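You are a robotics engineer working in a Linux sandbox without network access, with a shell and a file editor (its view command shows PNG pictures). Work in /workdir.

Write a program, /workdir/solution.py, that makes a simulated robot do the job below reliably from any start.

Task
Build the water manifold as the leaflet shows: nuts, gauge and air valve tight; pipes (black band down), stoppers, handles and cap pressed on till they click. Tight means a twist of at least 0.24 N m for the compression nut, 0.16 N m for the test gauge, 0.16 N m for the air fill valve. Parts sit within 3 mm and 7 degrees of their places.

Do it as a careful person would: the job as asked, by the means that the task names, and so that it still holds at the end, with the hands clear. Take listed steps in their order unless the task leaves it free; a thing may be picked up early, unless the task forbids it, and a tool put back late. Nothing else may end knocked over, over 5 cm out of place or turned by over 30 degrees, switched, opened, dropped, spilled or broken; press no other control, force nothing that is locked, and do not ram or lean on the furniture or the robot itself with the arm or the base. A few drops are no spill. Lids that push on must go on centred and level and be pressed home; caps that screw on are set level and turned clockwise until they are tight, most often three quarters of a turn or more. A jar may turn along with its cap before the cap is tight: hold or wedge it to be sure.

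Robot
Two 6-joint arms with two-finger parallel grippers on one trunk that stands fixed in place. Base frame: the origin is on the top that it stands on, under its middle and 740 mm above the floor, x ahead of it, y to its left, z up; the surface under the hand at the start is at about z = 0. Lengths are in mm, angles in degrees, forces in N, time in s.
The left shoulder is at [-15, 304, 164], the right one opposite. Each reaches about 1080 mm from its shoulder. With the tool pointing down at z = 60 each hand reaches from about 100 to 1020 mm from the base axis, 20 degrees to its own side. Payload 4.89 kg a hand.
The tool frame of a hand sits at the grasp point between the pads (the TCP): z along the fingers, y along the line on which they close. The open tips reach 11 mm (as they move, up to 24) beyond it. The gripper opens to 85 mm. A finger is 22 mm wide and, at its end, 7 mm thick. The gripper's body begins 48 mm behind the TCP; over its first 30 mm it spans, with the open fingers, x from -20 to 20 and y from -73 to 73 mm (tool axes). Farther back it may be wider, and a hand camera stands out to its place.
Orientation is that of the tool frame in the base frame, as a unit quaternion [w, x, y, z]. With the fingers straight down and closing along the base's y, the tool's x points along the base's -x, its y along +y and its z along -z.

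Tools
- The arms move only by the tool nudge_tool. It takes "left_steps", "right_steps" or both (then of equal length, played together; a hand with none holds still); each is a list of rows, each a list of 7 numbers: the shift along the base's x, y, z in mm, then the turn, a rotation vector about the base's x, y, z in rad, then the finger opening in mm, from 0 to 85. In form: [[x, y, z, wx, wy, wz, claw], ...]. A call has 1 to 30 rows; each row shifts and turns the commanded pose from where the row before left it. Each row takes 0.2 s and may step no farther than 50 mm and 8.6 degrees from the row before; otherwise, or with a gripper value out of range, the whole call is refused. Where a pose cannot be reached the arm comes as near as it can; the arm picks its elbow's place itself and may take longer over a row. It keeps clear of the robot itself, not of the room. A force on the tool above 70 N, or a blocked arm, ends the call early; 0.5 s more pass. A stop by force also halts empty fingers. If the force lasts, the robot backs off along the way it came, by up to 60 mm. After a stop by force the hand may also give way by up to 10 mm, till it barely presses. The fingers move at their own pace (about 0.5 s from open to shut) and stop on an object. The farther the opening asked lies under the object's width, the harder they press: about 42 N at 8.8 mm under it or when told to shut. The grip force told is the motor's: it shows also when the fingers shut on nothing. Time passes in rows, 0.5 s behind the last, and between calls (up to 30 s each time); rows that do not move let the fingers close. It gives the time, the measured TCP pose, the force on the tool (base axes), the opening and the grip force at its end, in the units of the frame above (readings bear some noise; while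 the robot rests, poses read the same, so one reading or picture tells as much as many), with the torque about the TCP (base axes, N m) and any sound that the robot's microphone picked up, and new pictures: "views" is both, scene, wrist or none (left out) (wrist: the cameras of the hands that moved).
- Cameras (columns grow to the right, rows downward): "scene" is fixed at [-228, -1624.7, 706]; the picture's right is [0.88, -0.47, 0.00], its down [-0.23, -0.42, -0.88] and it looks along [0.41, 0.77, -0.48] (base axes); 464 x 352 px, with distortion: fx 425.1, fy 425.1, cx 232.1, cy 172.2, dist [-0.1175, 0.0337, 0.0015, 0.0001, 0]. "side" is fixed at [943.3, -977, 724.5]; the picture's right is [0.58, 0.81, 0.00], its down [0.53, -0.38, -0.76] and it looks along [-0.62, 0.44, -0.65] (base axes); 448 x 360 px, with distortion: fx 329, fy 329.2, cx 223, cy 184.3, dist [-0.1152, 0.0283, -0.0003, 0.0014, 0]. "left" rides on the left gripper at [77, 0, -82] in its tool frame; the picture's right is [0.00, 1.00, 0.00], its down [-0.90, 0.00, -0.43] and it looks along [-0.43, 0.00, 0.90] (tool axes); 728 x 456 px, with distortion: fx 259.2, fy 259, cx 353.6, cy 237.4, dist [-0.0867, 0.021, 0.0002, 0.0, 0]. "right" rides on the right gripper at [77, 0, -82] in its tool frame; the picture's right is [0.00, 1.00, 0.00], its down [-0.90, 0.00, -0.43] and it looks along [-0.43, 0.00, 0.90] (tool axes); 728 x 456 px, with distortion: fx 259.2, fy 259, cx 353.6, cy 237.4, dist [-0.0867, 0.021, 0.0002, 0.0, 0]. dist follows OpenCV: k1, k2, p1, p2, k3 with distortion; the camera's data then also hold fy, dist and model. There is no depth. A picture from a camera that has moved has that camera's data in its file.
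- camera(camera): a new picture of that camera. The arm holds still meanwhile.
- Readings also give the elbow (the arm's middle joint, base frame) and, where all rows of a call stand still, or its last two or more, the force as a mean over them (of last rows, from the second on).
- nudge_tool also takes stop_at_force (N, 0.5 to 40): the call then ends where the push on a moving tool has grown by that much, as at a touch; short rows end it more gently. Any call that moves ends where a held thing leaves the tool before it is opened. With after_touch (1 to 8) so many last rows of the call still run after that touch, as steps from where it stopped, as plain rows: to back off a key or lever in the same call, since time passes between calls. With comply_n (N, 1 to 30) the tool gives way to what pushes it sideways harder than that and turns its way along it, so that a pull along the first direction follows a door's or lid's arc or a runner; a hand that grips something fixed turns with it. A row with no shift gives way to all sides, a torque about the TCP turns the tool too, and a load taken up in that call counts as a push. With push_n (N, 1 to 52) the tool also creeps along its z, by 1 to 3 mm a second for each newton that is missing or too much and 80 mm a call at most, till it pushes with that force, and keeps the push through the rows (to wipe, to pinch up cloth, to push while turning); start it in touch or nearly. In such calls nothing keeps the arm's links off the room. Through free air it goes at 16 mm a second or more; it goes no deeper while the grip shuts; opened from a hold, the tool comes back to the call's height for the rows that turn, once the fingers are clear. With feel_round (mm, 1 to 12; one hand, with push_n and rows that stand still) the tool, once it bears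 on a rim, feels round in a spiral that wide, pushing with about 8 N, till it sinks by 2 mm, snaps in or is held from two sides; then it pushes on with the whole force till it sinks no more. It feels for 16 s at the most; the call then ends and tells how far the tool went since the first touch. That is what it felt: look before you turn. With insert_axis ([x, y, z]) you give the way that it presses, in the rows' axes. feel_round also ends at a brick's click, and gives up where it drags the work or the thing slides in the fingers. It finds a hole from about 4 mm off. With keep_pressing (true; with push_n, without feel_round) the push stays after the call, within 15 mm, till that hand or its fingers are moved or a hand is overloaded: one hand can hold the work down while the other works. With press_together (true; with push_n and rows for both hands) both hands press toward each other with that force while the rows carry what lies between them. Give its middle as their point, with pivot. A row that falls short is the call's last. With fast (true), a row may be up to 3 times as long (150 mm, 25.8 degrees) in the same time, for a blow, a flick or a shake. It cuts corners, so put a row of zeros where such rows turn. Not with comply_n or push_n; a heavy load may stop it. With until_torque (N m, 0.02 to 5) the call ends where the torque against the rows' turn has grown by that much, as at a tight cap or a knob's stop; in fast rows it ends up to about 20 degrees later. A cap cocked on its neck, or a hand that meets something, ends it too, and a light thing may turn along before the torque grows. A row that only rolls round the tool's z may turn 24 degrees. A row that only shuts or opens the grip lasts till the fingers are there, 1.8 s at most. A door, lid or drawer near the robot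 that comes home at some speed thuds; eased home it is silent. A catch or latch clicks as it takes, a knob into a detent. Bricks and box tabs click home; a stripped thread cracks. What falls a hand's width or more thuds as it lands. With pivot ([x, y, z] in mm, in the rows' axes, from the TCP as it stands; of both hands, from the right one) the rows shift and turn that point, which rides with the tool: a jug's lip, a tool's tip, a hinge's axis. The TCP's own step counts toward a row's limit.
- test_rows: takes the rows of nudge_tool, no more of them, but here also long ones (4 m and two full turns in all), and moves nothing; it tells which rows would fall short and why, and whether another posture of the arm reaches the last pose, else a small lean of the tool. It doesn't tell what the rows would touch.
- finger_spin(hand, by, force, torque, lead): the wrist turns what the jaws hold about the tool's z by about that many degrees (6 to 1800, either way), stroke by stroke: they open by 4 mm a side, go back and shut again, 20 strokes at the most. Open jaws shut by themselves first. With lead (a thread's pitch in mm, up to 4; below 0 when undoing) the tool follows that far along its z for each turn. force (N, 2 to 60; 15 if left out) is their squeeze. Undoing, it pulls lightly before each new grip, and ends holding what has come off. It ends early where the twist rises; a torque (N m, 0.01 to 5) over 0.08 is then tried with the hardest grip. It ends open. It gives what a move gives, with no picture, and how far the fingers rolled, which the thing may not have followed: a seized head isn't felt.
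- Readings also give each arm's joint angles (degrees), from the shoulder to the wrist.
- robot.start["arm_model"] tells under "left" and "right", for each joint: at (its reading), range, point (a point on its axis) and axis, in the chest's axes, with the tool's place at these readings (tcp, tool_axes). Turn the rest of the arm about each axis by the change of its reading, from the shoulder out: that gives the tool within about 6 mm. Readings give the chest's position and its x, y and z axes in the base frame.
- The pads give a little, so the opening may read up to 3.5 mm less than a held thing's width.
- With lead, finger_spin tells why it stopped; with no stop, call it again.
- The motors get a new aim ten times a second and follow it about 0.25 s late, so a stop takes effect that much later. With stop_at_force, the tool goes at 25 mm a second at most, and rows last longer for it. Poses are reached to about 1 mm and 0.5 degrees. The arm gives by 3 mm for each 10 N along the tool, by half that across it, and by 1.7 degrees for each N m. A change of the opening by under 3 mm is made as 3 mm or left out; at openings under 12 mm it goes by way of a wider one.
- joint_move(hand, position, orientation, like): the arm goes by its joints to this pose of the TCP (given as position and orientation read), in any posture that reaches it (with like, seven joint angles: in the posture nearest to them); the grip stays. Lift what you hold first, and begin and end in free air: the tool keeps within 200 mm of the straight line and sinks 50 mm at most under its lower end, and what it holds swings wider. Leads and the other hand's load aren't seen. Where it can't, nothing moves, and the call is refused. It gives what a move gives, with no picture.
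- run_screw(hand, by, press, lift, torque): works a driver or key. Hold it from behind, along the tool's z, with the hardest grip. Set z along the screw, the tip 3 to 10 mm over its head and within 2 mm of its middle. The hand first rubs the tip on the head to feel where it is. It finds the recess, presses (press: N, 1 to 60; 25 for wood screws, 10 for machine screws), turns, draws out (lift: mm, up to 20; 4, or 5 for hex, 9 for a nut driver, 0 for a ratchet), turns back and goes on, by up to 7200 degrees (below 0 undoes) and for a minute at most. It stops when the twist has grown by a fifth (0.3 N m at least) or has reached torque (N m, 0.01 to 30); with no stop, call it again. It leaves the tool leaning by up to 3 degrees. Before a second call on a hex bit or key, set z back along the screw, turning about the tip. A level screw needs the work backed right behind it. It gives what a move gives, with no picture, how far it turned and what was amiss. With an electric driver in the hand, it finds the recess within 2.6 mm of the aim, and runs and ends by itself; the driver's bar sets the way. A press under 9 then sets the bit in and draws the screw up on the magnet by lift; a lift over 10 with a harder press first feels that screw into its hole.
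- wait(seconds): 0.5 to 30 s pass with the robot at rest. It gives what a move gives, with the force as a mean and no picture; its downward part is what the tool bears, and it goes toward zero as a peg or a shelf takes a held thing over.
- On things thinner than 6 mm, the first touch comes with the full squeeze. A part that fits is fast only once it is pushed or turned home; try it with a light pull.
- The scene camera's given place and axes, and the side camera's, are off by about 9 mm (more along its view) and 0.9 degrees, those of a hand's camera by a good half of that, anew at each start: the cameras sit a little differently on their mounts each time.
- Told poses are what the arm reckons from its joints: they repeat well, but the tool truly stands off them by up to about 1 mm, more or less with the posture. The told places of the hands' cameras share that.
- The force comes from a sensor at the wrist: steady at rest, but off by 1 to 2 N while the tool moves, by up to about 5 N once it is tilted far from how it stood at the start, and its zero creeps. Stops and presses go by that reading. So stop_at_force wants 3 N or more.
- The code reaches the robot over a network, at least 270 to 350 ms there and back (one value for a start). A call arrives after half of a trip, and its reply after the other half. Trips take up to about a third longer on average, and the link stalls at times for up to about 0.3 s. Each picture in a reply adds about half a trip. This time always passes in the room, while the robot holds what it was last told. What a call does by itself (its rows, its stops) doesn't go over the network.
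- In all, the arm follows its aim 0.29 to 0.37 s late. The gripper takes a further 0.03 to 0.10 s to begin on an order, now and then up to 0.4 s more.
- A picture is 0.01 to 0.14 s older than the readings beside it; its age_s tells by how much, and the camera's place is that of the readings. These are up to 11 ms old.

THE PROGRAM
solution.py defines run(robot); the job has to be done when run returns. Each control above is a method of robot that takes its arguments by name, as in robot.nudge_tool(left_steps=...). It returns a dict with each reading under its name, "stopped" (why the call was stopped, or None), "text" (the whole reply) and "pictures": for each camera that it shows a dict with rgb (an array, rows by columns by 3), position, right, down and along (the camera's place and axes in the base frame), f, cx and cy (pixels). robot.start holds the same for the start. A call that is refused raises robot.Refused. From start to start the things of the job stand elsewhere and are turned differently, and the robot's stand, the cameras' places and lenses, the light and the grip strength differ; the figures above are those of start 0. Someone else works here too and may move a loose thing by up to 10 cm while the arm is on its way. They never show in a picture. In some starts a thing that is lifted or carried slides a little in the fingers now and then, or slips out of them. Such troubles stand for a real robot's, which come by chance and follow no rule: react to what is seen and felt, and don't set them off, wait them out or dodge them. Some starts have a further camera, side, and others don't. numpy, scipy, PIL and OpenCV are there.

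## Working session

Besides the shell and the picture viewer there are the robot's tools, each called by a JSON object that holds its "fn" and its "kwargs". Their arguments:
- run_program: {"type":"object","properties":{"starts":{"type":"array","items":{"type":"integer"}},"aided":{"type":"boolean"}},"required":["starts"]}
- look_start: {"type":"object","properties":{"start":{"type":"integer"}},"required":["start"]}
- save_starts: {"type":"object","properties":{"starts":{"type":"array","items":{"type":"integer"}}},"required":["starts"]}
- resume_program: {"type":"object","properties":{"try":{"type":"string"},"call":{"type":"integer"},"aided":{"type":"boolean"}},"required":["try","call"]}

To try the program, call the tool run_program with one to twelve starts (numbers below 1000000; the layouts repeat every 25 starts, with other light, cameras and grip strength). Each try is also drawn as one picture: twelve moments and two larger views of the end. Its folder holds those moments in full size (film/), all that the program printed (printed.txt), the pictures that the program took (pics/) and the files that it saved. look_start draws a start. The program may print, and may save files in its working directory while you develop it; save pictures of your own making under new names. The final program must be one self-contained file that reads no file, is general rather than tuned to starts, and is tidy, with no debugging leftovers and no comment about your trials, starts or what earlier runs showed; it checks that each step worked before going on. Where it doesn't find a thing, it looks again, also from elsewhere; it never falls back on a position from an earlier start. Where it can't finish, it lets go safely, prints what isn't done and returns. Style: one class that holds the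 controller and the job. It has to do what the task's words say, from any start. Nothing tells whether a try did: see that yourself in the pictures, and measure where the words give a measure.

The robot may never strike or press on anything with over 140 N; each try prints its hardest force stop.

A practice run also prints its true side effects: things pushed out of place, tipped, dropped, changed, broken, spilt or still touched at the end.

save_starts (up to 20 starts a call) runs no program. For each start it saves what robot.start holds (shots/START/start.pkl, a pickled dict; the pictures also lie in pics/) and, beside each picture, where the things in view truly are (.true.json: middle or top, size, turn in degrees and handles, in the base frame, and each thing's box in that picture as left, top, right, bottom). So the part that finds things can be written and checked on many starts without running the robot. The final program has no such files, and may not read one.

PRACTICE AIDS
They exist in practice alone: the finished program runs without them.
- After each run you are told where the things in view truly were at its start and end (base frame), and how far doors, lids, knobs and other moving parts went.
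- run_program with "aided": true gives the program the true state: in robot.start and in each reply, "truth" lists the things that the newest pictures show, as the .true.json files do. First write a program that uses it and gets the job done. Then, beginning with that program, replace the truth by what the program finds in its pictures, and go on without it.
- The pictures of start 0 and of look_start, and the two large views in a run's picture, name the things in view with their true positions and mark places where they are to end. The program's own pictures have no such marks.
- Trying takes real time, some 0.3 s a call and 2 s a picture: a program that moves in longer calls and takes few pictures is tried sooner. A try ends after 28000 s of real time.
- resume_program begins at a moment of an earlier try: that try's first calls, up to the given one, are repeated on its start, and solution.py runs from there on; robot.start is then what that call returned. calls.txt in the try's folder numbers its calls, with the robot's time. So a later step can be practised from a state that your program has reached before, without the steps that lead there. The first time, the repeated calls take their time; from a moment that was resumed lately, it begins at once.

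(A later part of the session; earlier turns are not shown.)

View /workdir/tmp/sheet_right_0.png

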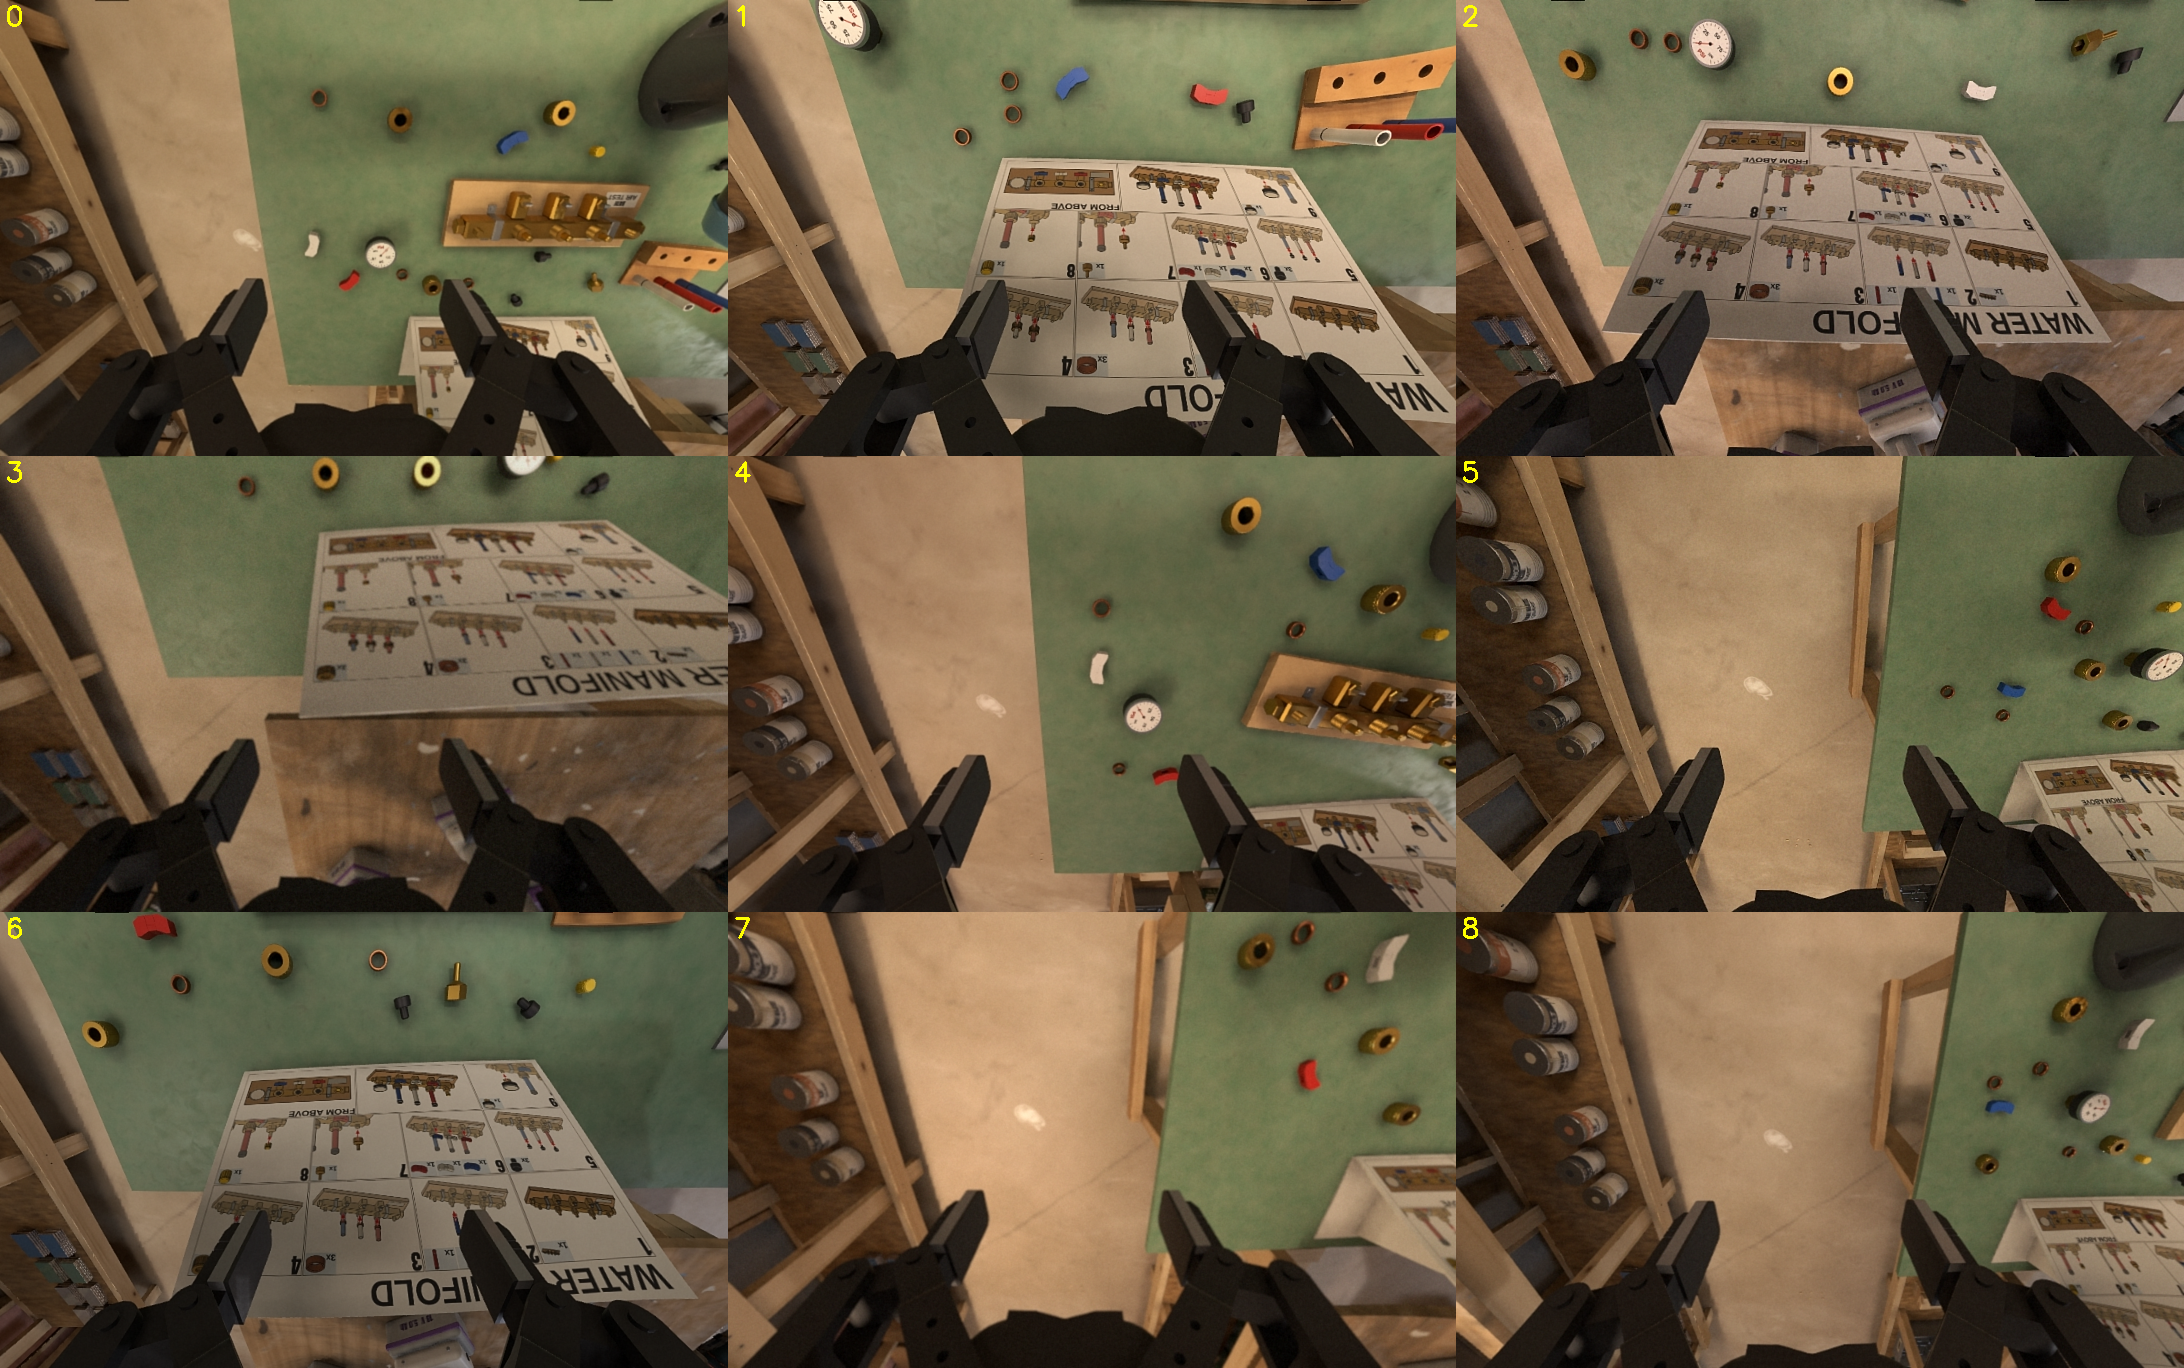

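```bash
cd /workdir; python3 -c "
import pickle, cv2
d=pickle.load(open('shots/6/start.pkl','rb'))
im=d['pictures']['right']['rgb'][:,:,::-1][130:410,160:710][::-1,::-1]
cv2.imwrite('tmp/a.png',cv2.resize(im,None,fx=3,fy=3,interpolation=cv2.INTER_CUBIC))
"
python3 - <<'E'
import json,glob
for s in range(25):
    seen={}
    for f in glob.glob(f'/workdir/shots/{s}/pics/*.true.json'):
        for t in json.load(open(f))['things']:
            seen[(t['name'],tuple(t['centre']))]=t
    print('==',s)
    for k in sorted(seen):
        t=seen[k]
        if s<2 or 'manifold' in k[0] or 'pipe' == k[0][-4:] or not any(w in k[0] for w in ['nut','ring','stopper','handle']): print('   ',t['name'],t['centre'],t['size'],t['yaw'],t['tilt'])
E
```

```text
== 0
    blue pex pipe [422.0, -236.0, 53.0] [15.0, 15.0, 90.0] -96.0 0
    blue valve handle [159.0, -675.0, 7.0] [42.0, 14.0, 19.0] 124.0 90
    compression nut [117.0, -614.0, 11.0] [31.0, 31.0, 22.0] 14.0 0
    compression nut [135.0, -851.0, 11.0] [31.0, 31.0, 22.0] 139.0 0
    compression nut [423.0, -766.0, 11.0] [31.0, 31.0, 22.0] 120.0 0
    compression ring [106.0, -966.0, 5.0] [20.0, 20.0, 9.0] -158.0 0
    compression ring [403.0, -824.0, 5.0] [20.0, 20.0, 9.0] 83.0 0
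    compression ring [424.0, -692.0, 5.0] [20.0, 20.0, 9.0] 156.0 0
    pipe stopper [187.0, -303.0, 11.0] [21.0, 21.0, 27.0] -66.0 90
    pipe stopper [360.0, -560.0, 11.0] [21.0, 21.0, 27.0] 96.0 90
    pipe stopper [460.0, -587.0, 11.0] [21.0, 21.0, 27.0] -143.0 90
    red pex pipe [417.0, -286.0, 53.0] [15.0, 15.0, 90.0] -96.0 0
    red valve handle [416.0, -922.0, 7.0] [42.0, 14.0, 19.0] -43.0 90
    water manifold [277.0, -590.0, 42.0] [340.0, 115.0, 84.0] -90.0 0
    white pex pipe [412.0, -336.0, 53.0] [15.0, 15.0, 90.0] -96.0 0
    white valve handle [338.0, -987.0, 7.0] [42.0, 14.0, 19.0] -15.0 90
== 1
    blue pex pipe [466.0, 271.0, 53.0] [15.0, 15.0, 90.0] -83.0 0
    blue valve handle [423.0, -166.0, 7.0] [42.0, 14.0, 19.0] 127.0 90
    compression nut [86.0, -153.0, 11.0] [31.0, 31.0, 22.0] 15.0 0
    compression nut [130.0, -91.0, 11.0] [31.0, 31.0, 22.0] -138.0 0
    compression nut [227.0, -336.0, 11.0] [31.0, 31.0, 22.0] -5.0 0
    compression ring [420.0, -244.0, 5.0] [20.0, 20.0, 9.0] -83.0 0
    compression ring [459.0, -243.0, 5.0] [20.0, 20.0, 9.0] 112.0 0
    compression ring [486.0, -316.0, 5.0] [20.0, 20.0, 9.0] -98.0 0
    pipe stopper [136.0, 276.0, 11.0] [21.0, 21.0, 27.0] 22.0 90
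    pipe stopper [160.0, 71.0, 11.0] [21.0, 21.0, 27.0] 48.0 90
    pipe stopper [454.0, 63.0, 11.0] [21.0, 21.0, 27.0] 17.0 90
    red pex pipe [471.0, 221.0, 53.0] [15.0, 15.0, 90.0] -83.0 0
    red valve handle [436.0, 11.0, 7.0] [42.0, 14.0, 19.0] -97.0 90
    water manifold [278.0, 10.0, 42.0] [340.0, 115.0, 84.0] -90.0 0
    white pex pipe [477.0, 171.0, 53.0] [15.0, 15.0, 90.0] -83.0 0
    white valve handle [128.0, -12.0, 7.0] [42.0, 14.0, 19.0] 59.0 90
== 2
    blue pex pipe [334.0, 243.0, 53.0] [15.0, 15.0, 90.0] -92.0 0
    red pex pipe [332.0, 193.0, 53.0] [15.0, 15.0, 90.0] -92.0 0
    water manifold [260.0, -127.0, 42.0] [340.0, 115.0, 84.0] -103.0 0
    white pex pipe [330.0, 143.0, 53.0] [15.0, 15.0, 90.0] -92.0 0
== 3
    blue pex pipe [340.0, 159.0, 53.0] [15.0, 15.0, 90.0] -110.0 0
    red pex pipe [323.0, 112.0, 53.0] [15.0, 15.0, 90.0] -110.0 0
    water manifold [220.0, -154.0, 42.0] [340.0, 115.0, 84.0] -92.0 0
    white pex pipe [306.0, 65.0, 53.0] [15.0, 15.0, 90.0] -110.0 0
== 4
    blue pex pipe [275.0, -156.0, 53.0] [15.0, 15.0, 90.0] -92.0 0
    red pex pipe [273.0, -206.0, 53.0] [15.0, 15.0, 90.0] -92.0 0
    water manifold [304.0, -491.0, 42.0] [340.0, 115.0, 84.0] -98.0 0
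    white pex pipe [271.0, -256.0, 53.0] [15.0, 15.0, 90.0] -92.0 0
== 5
    blue pex pipe [347.0, 57.0, 53.0] [15.0, 15.0, 90.0] -80.0 0
    red pex pipe [355.0, 8.0, 53.0] [15.0, 15.0, 90.0] -80.0 0
    water manifold [181.0, -186.0, 42.0] [340.0, 115.0, 84.0] -171.0 0
    white pex pipe [364.0, -41.0, 53.0] [15.0, 15.0, 90.0] -80.0 0
== 6
    blue pex pipe [335.0, 309.0, 53.0] [15.0, 15.0, 90.0] -89.0 0
    red pex pipe [336.0, 259.0, 53.0] [15.0, 15.0, 90.0] -89.0 0
    water manifold [284.0, -6.0, 42.0] [340.0, 115.0, 84.0] -89.0 0
    white pex pipe [336.0, 209.0, 53.0] [15.0, 15.0, 90.0] -89.0 0
== 7
    blue pex pipe [385.0, 167.0, 53.0] [15.0, 15.0, 90.0] -74.0 0
    red pex pipe [399.0, 119.0, 53.0] [15.0, 15.0, 90.0] -74.0 0
    water manifold [192.0, -198.0, 42.0] [340.0, 115.0, 84.0] -177.0 0
    white pex pipe [413.0, 71.0, 53.0] [15.0, 15.0, 90.0] -74.0 0
== 8
    blue pex pipe [346.0, 88.0, 53.0] [15.0, 15.0, 90.0] -76.0 0
    red pex pipe [358.0, 40.0, 53.0] [15.0, 15.0, 90.0] -76.0 0
    water manifold [198.0, -184.0, 42.0] [340.0, 115.0, 84.0] -176.0 0
    white pex pipe [370.0, -9.0, 53.0] [15.0, 15.0, 90.0] -76.0 0
== 9
    blue pex pipe [374.0, 265.0, 53.0] [15.0, 15.0, 90.0] -90.0 0
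    red pex pipe [374.0, 215.0, 53.0] [15.0, 15.0, 90.0] -90.0 0
    water manifold [205.0, -94.0, 42.0] [340.0, 115.0, 84.0] 110.0 0
    white pex pipe [374.0, 165.0, 53.0] [15.0, 15.0, 90.0] -90.0 0
== 10
    blue pex pipe [459.0, 247.0, 53.0] [15.0, 15.0, 90.0] -102.0 0
    red pex pipe [449.0, 198.0, 53.0] [15.0, 15.0, 90.0] -102.0 0
    water manifold [285.0, -86.0, 42.0] [340.0, 115.0, 84.0] -92.0 0
    white pex pipe [438.0, 149.0, 53.0] [15.0, 15.0, 90.0] -102.0 0
== 11
    blue pex pipe [380.0, 240.0, 53.0] [15.0, 15.0, 90.0] -90.0 0
    red pex pipe [380.0, 190.0, 53.0] [15.0, 15.0, 90.0] -90.0 0
    water manifold [276.0, -88.0, 42.0] [340.0, 115.0, 84.0] -95.0 0
    white pex pipe [380.0, 140.0, 53.0] [15.0, 15.0, 90.0] -90.0 0
== 12
    blue pex pipe [327.0, 239.0, 53.0] [15.0, 15.0, 90.0] -78.0 0
    red pex pipe [338.0, 190.0, 53.0] [15.0, 15.0, 90.0] -78.0 0
    water manifold [227.0, -140.0, 42.0] [340.0, 115.0, 84.0] -90.0 0
    white pex pipe [348.0, 141.0, 53.0] [15.0, 15.0, 90.0] -78.0 0
== 13
    blue pex pipe [269.0, 293.0, 53.0] [15.0, 15.0, 90.0] -82.0 0
    red pex pipe [275.0, 243.0, 53.0] [15.0, 15.0, 90.0] -82.0 0
    water manifold [230.0, -33.0, 42.0] [340.0, 115.0, 84.0] -84.0 0
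    white pex pipe [282.0, 194.0, 53.0] [15.0, 15.0, 90.0] -82.0 0
== 14
    blue pex pipe [396.0, 260.0, 53.0] [15.0, 15.0, 90.0] -97.0 0
    red pex pipe [389.0, 211.0, 53.0] [15.0, 15.0, 90.0] -97.0 0
    water manifold [321.0, -81.0, 42.0] [340.0, 115.0, 84.0] -87.0 0
    white pex pipe [383.0, 161.0, 53.0] [15.0, 15.0, 90.0] -97.0 0
== 15
    blue pex pipe [374.0, 151.0, 53.0] [15.0, 15.0, 90.0] -120.0 0
    red pex pipe [349.0, 108.0, 53.0] [15.0, 15.0, 90.0] -120.0 0
    water manifold [181.0, -208.0, 42.0] [340.0, 115.0, 84.0] -8.0 0
    white pex pipe [324.0, 64.0, 53.0] [15.0, 15.0, 90.0] -120.0 0
== 16
    blue pex pipe [373.0, 377.0, 53.0] [15.0, 15.0, 90.0] -102.0 0
    red pex pipe [363.0, 329.0, 53.0] [15.0, 15.0, 90.0] -102.0 0
    water manifold [237.0, -1.0, 42.0] [340.0, 115.0, 84.0] -66.0 0
    white pex pipe [352.0, 280.0, 53.0] [15.0, 15.0, 90.0] -102.0 0
== 17
    blue pex pipe [306.0, 292.0, 53.0] [15.0, 15.0, 90.0] -94.0 0
    red pex pipe [302.0, 242.0, 53.0] [15.0, 15.0, 90.0] -94.0 0
    water manifold [277.0, -90.0, 42.0] [340.0, 115.0, 84.0] -90.0 0
    white pex pipe [299.0, 192.0, 53.0] [15.0, 15.0, 90.0] -94.0 0
== 18
    blue pex pipe [389.0, 137.0, 53.0] [15.0, 15.0, 90.0] -87.0 0
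    red pex pipe [392.0, 87.0, 53.0] [15.0, 15.0, 90.0] -87.0 0
    water manifold [162.0, -125.0, 42.0] [340.0, 115.0, 84.0] -178.0 0
    white pex pipe [395.0, 37.0, 53.0] [15.0, 15.0, 90.0] -87.0 0
== 19
    blue pex pipe [344.0, 298.0, 53.0] [15.0, 15.0, 90.0] -118.0 0
    red pex pipe [321.0, 254.0, 53.0] [15.0, 15.0, 90.0] -118.0 0
    water manifold [274.0, -39.0, 42.0] [340.0, 115.0, 84.0] -90.0 0
    white pex pipe [297.0, 210.0, 53.0] [15.0, 15.0, 90.0] -118.0 0
== 20
    blue pex pipe [298.0, 269.0, 53.0] [15.0, 15.0, 90.0] -88.0 0
    red pex pipe [300.0, 219.0, 53.0] [15.0, 15.0, 90.0] -88.0 0
    water manifold [278.0, -90.0, 42.0] [340.0, 115.0, 84.0] -90.0 0
    white pex pipe [301.0, 169.0, 53.0] [15.0, 15.0, 90.0] -88.0 0
== 21
    blue pex pipe [321.0, 250.0, 53.0] [15.0, 15.0, 90.0] -89.0 0
    red pex pipe [322.0, 200.0, 53.0] [15.0, 15.0, 90.0] -89.0 0
    water manifold [253.0, -34.0, 42.0] [340.0, 115.0, 84.0] -2.0 0
    white pex pipe [322.0, 150.0, 53.0] [15.0, 15.0, 90.0] -89.0 0
== 22
    blue pex pipe [421.0, 235.0, 53.0] [15.0, 15.0, 90.0] -105.0 0
    red pex pipe [408.0, 187.0, 53.0] [15.0, 15.0, 90.0] -105.0 0
    water manifold [278.0, 22.0, 42.0] [340.0, 115.0, 84.0] 1.0 0
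    white pex pipe [395.0, 138.0, 53.0] [15.0, 15.0, 90.0] -105.0 0
== 23
    blue pex pipe [398.0, 230.0, 53.0] [15.0, 15.0, 90.0] -97.0 0
    red pex pipe [391.0, 180.0, 53.0] [15.0, 15.0, 90.0] -97.0 0
    water manifold [278.0, -90.0, 42.0] [340.0, 115.0, 84.0] -90.0 0
    white pex pipe [385.0, 130.0, 53.0] [15.0, 15.0, 90.0] -97.0 0
== 24
    blue pex pipe [310.0, 367.0, 53.0] [15.0, 15.0, 90.0] -83.0 0
    red pex pipe [316.0, 317.0, 53.0] [15.0, 15.0, 90.0] -83.0 0
    water manifold [282.0, 29.0, 42.0] [340.0, 115.0, 84.0] -90.0 0
    white pex pipe [321.0, 268.0, 53.0] [15.0, 15.0, 90.0] -83.0 0
```

View /workdir/tmp/a.png

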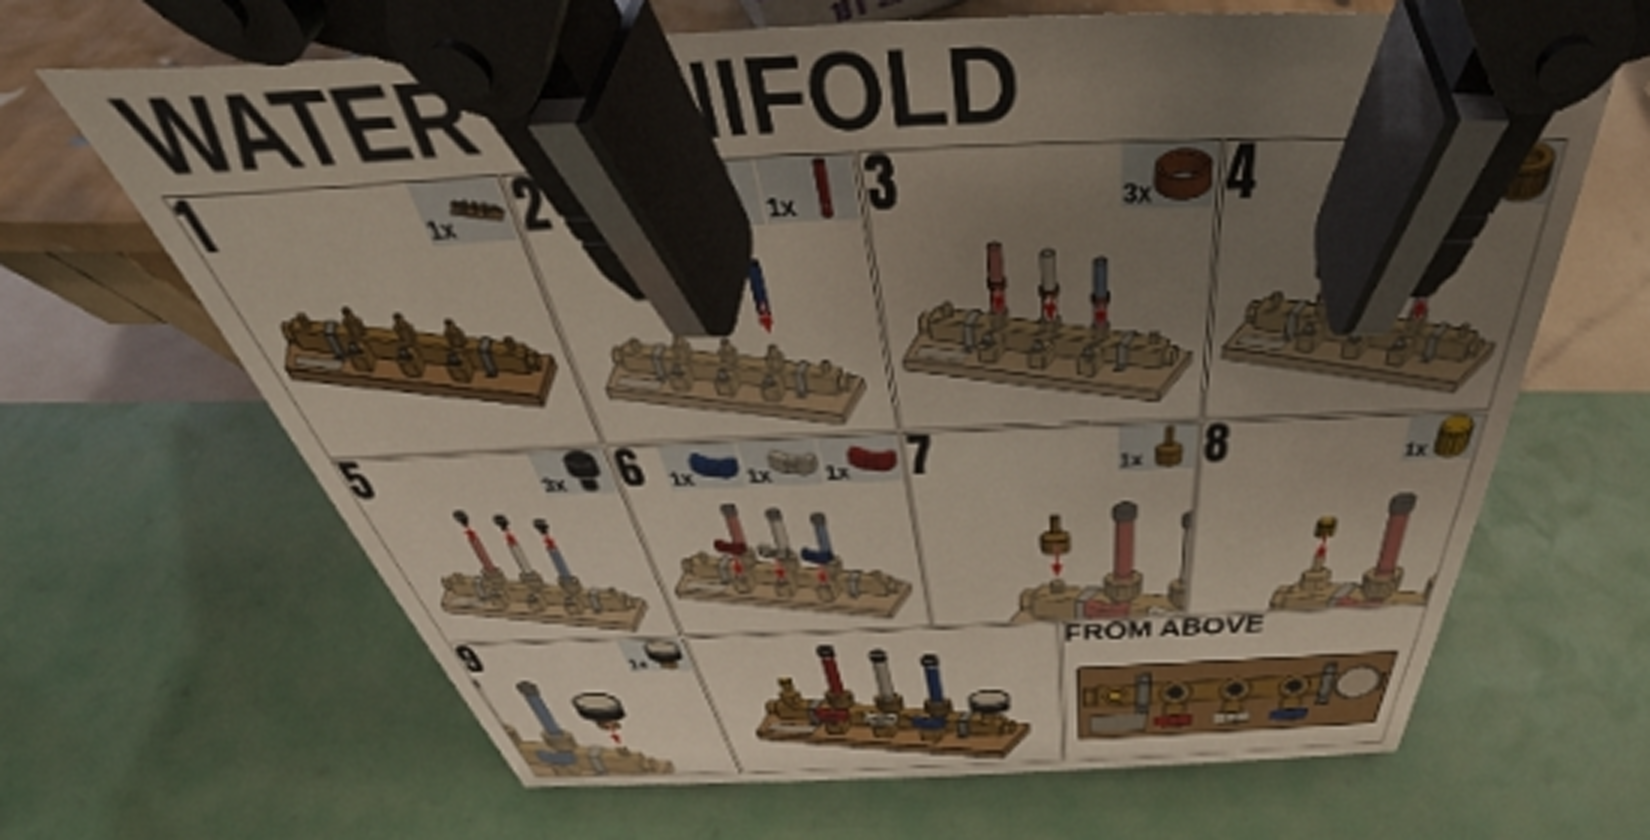

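View /workdir/tmp/sheet_scene_0.png

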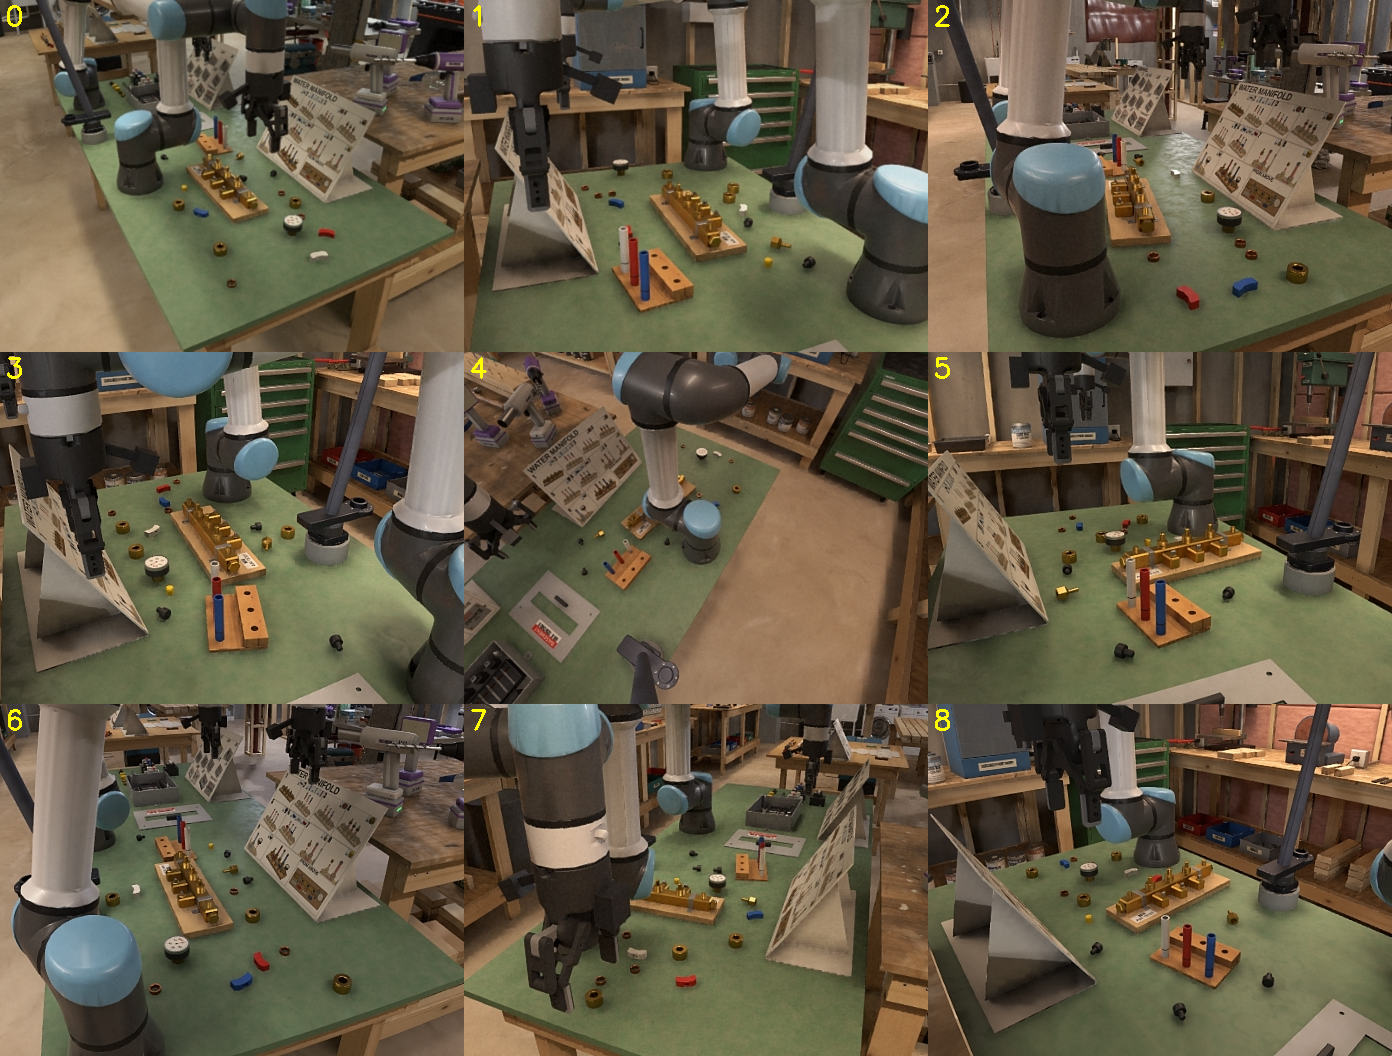

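View /workdir/tmp/sheet_scene_9.png

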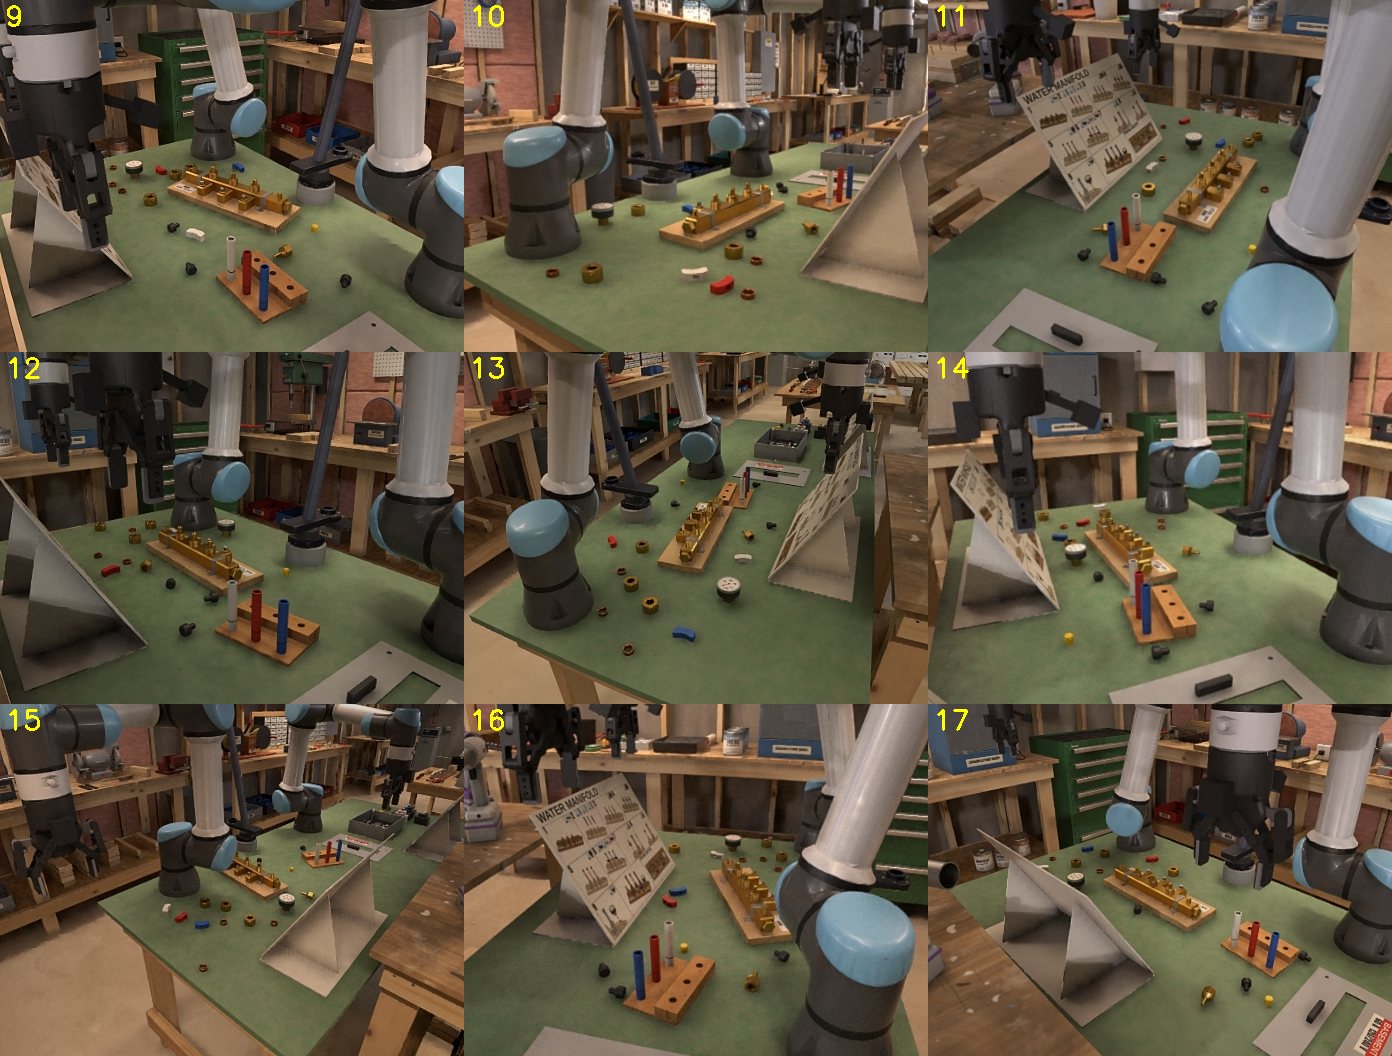

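```bash
cd /workdir; cat > tmp/layout.py <<'E'
import json,glob,cv2,numpy as np
S=np.zeros((5*330,5*420,3),np.uint8)+40
for s in range(25):
    seen={}
    for f in glob.glob(f'/workdir/shots/{s}/pics/*.true.json'):
        for t in json.load(open(f))['things']:
            seen[(t['name'],tuple(t['centre']))]=t
    im=np.zeros((330,420,3),np.uint8)+(60,90,60); im=im.astype(np.uint8)
    k=0.26
    def P(x,y): return (int(150-y*k),int(290-x*k))
    for y in (420,-420): cv2.circle(im,P(60,y),int(75*k),(120,120,120),-1)
    cv2.circle(im,P(0,0),int(40*k),(120,120,120),1)
    for t in seen.values():
        x,y,z=t['centre']; n=t['name']
        if 'manifold' in n:
            a=np.radians(t['yaw']); u=np.array([np.cos(a),np.sin(a)]); v=np.array([-u[1],u[0]])
            pts=[P(*(np.array([x,y])+i*170*u+j*57*v)) for i,j in((1,1),(1,-1),(-1,-1),(-1,1))]
            cv2.fillPoly(im,[np.array(pts)],(60,140,200)); cv2.circle(im,P(*(np.array([x,y])+150*u)),4,(255,255,255),-1)
        else:
            c={'nut':(0,200,255),'ring':(50,90,200),'stopper':(0,0,0)}.get(n.split()[-1]) or {'red':(0,0,255),'white':(255,255,255),'blue':(255,80,0)}.get(n.split()[0],(255,0,255))
            cv2.circle(im,P(x,y),4,c,-1)
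    cv2.putText(im,f'{s} n={len(seen)}',(5,20),0,0.6,(0,255,255),1)
    S[s//5*330:s//5*330+328,s%5*420:s%5*420+418]=im[:328,:418]
    tl=sorted((t['name'].split()[-1],t['tilt'],t['centre'][2]) for t in seen.values())
    if s==0: ref=set(tl)
    if set(tl)-ref: print(s,set(tl)-ref)
cv2.imwrite('tmp/a.png',S)
E
python3 tmp/layout.py
```

```text
16 {('stopper', 90, 10.0)}
```

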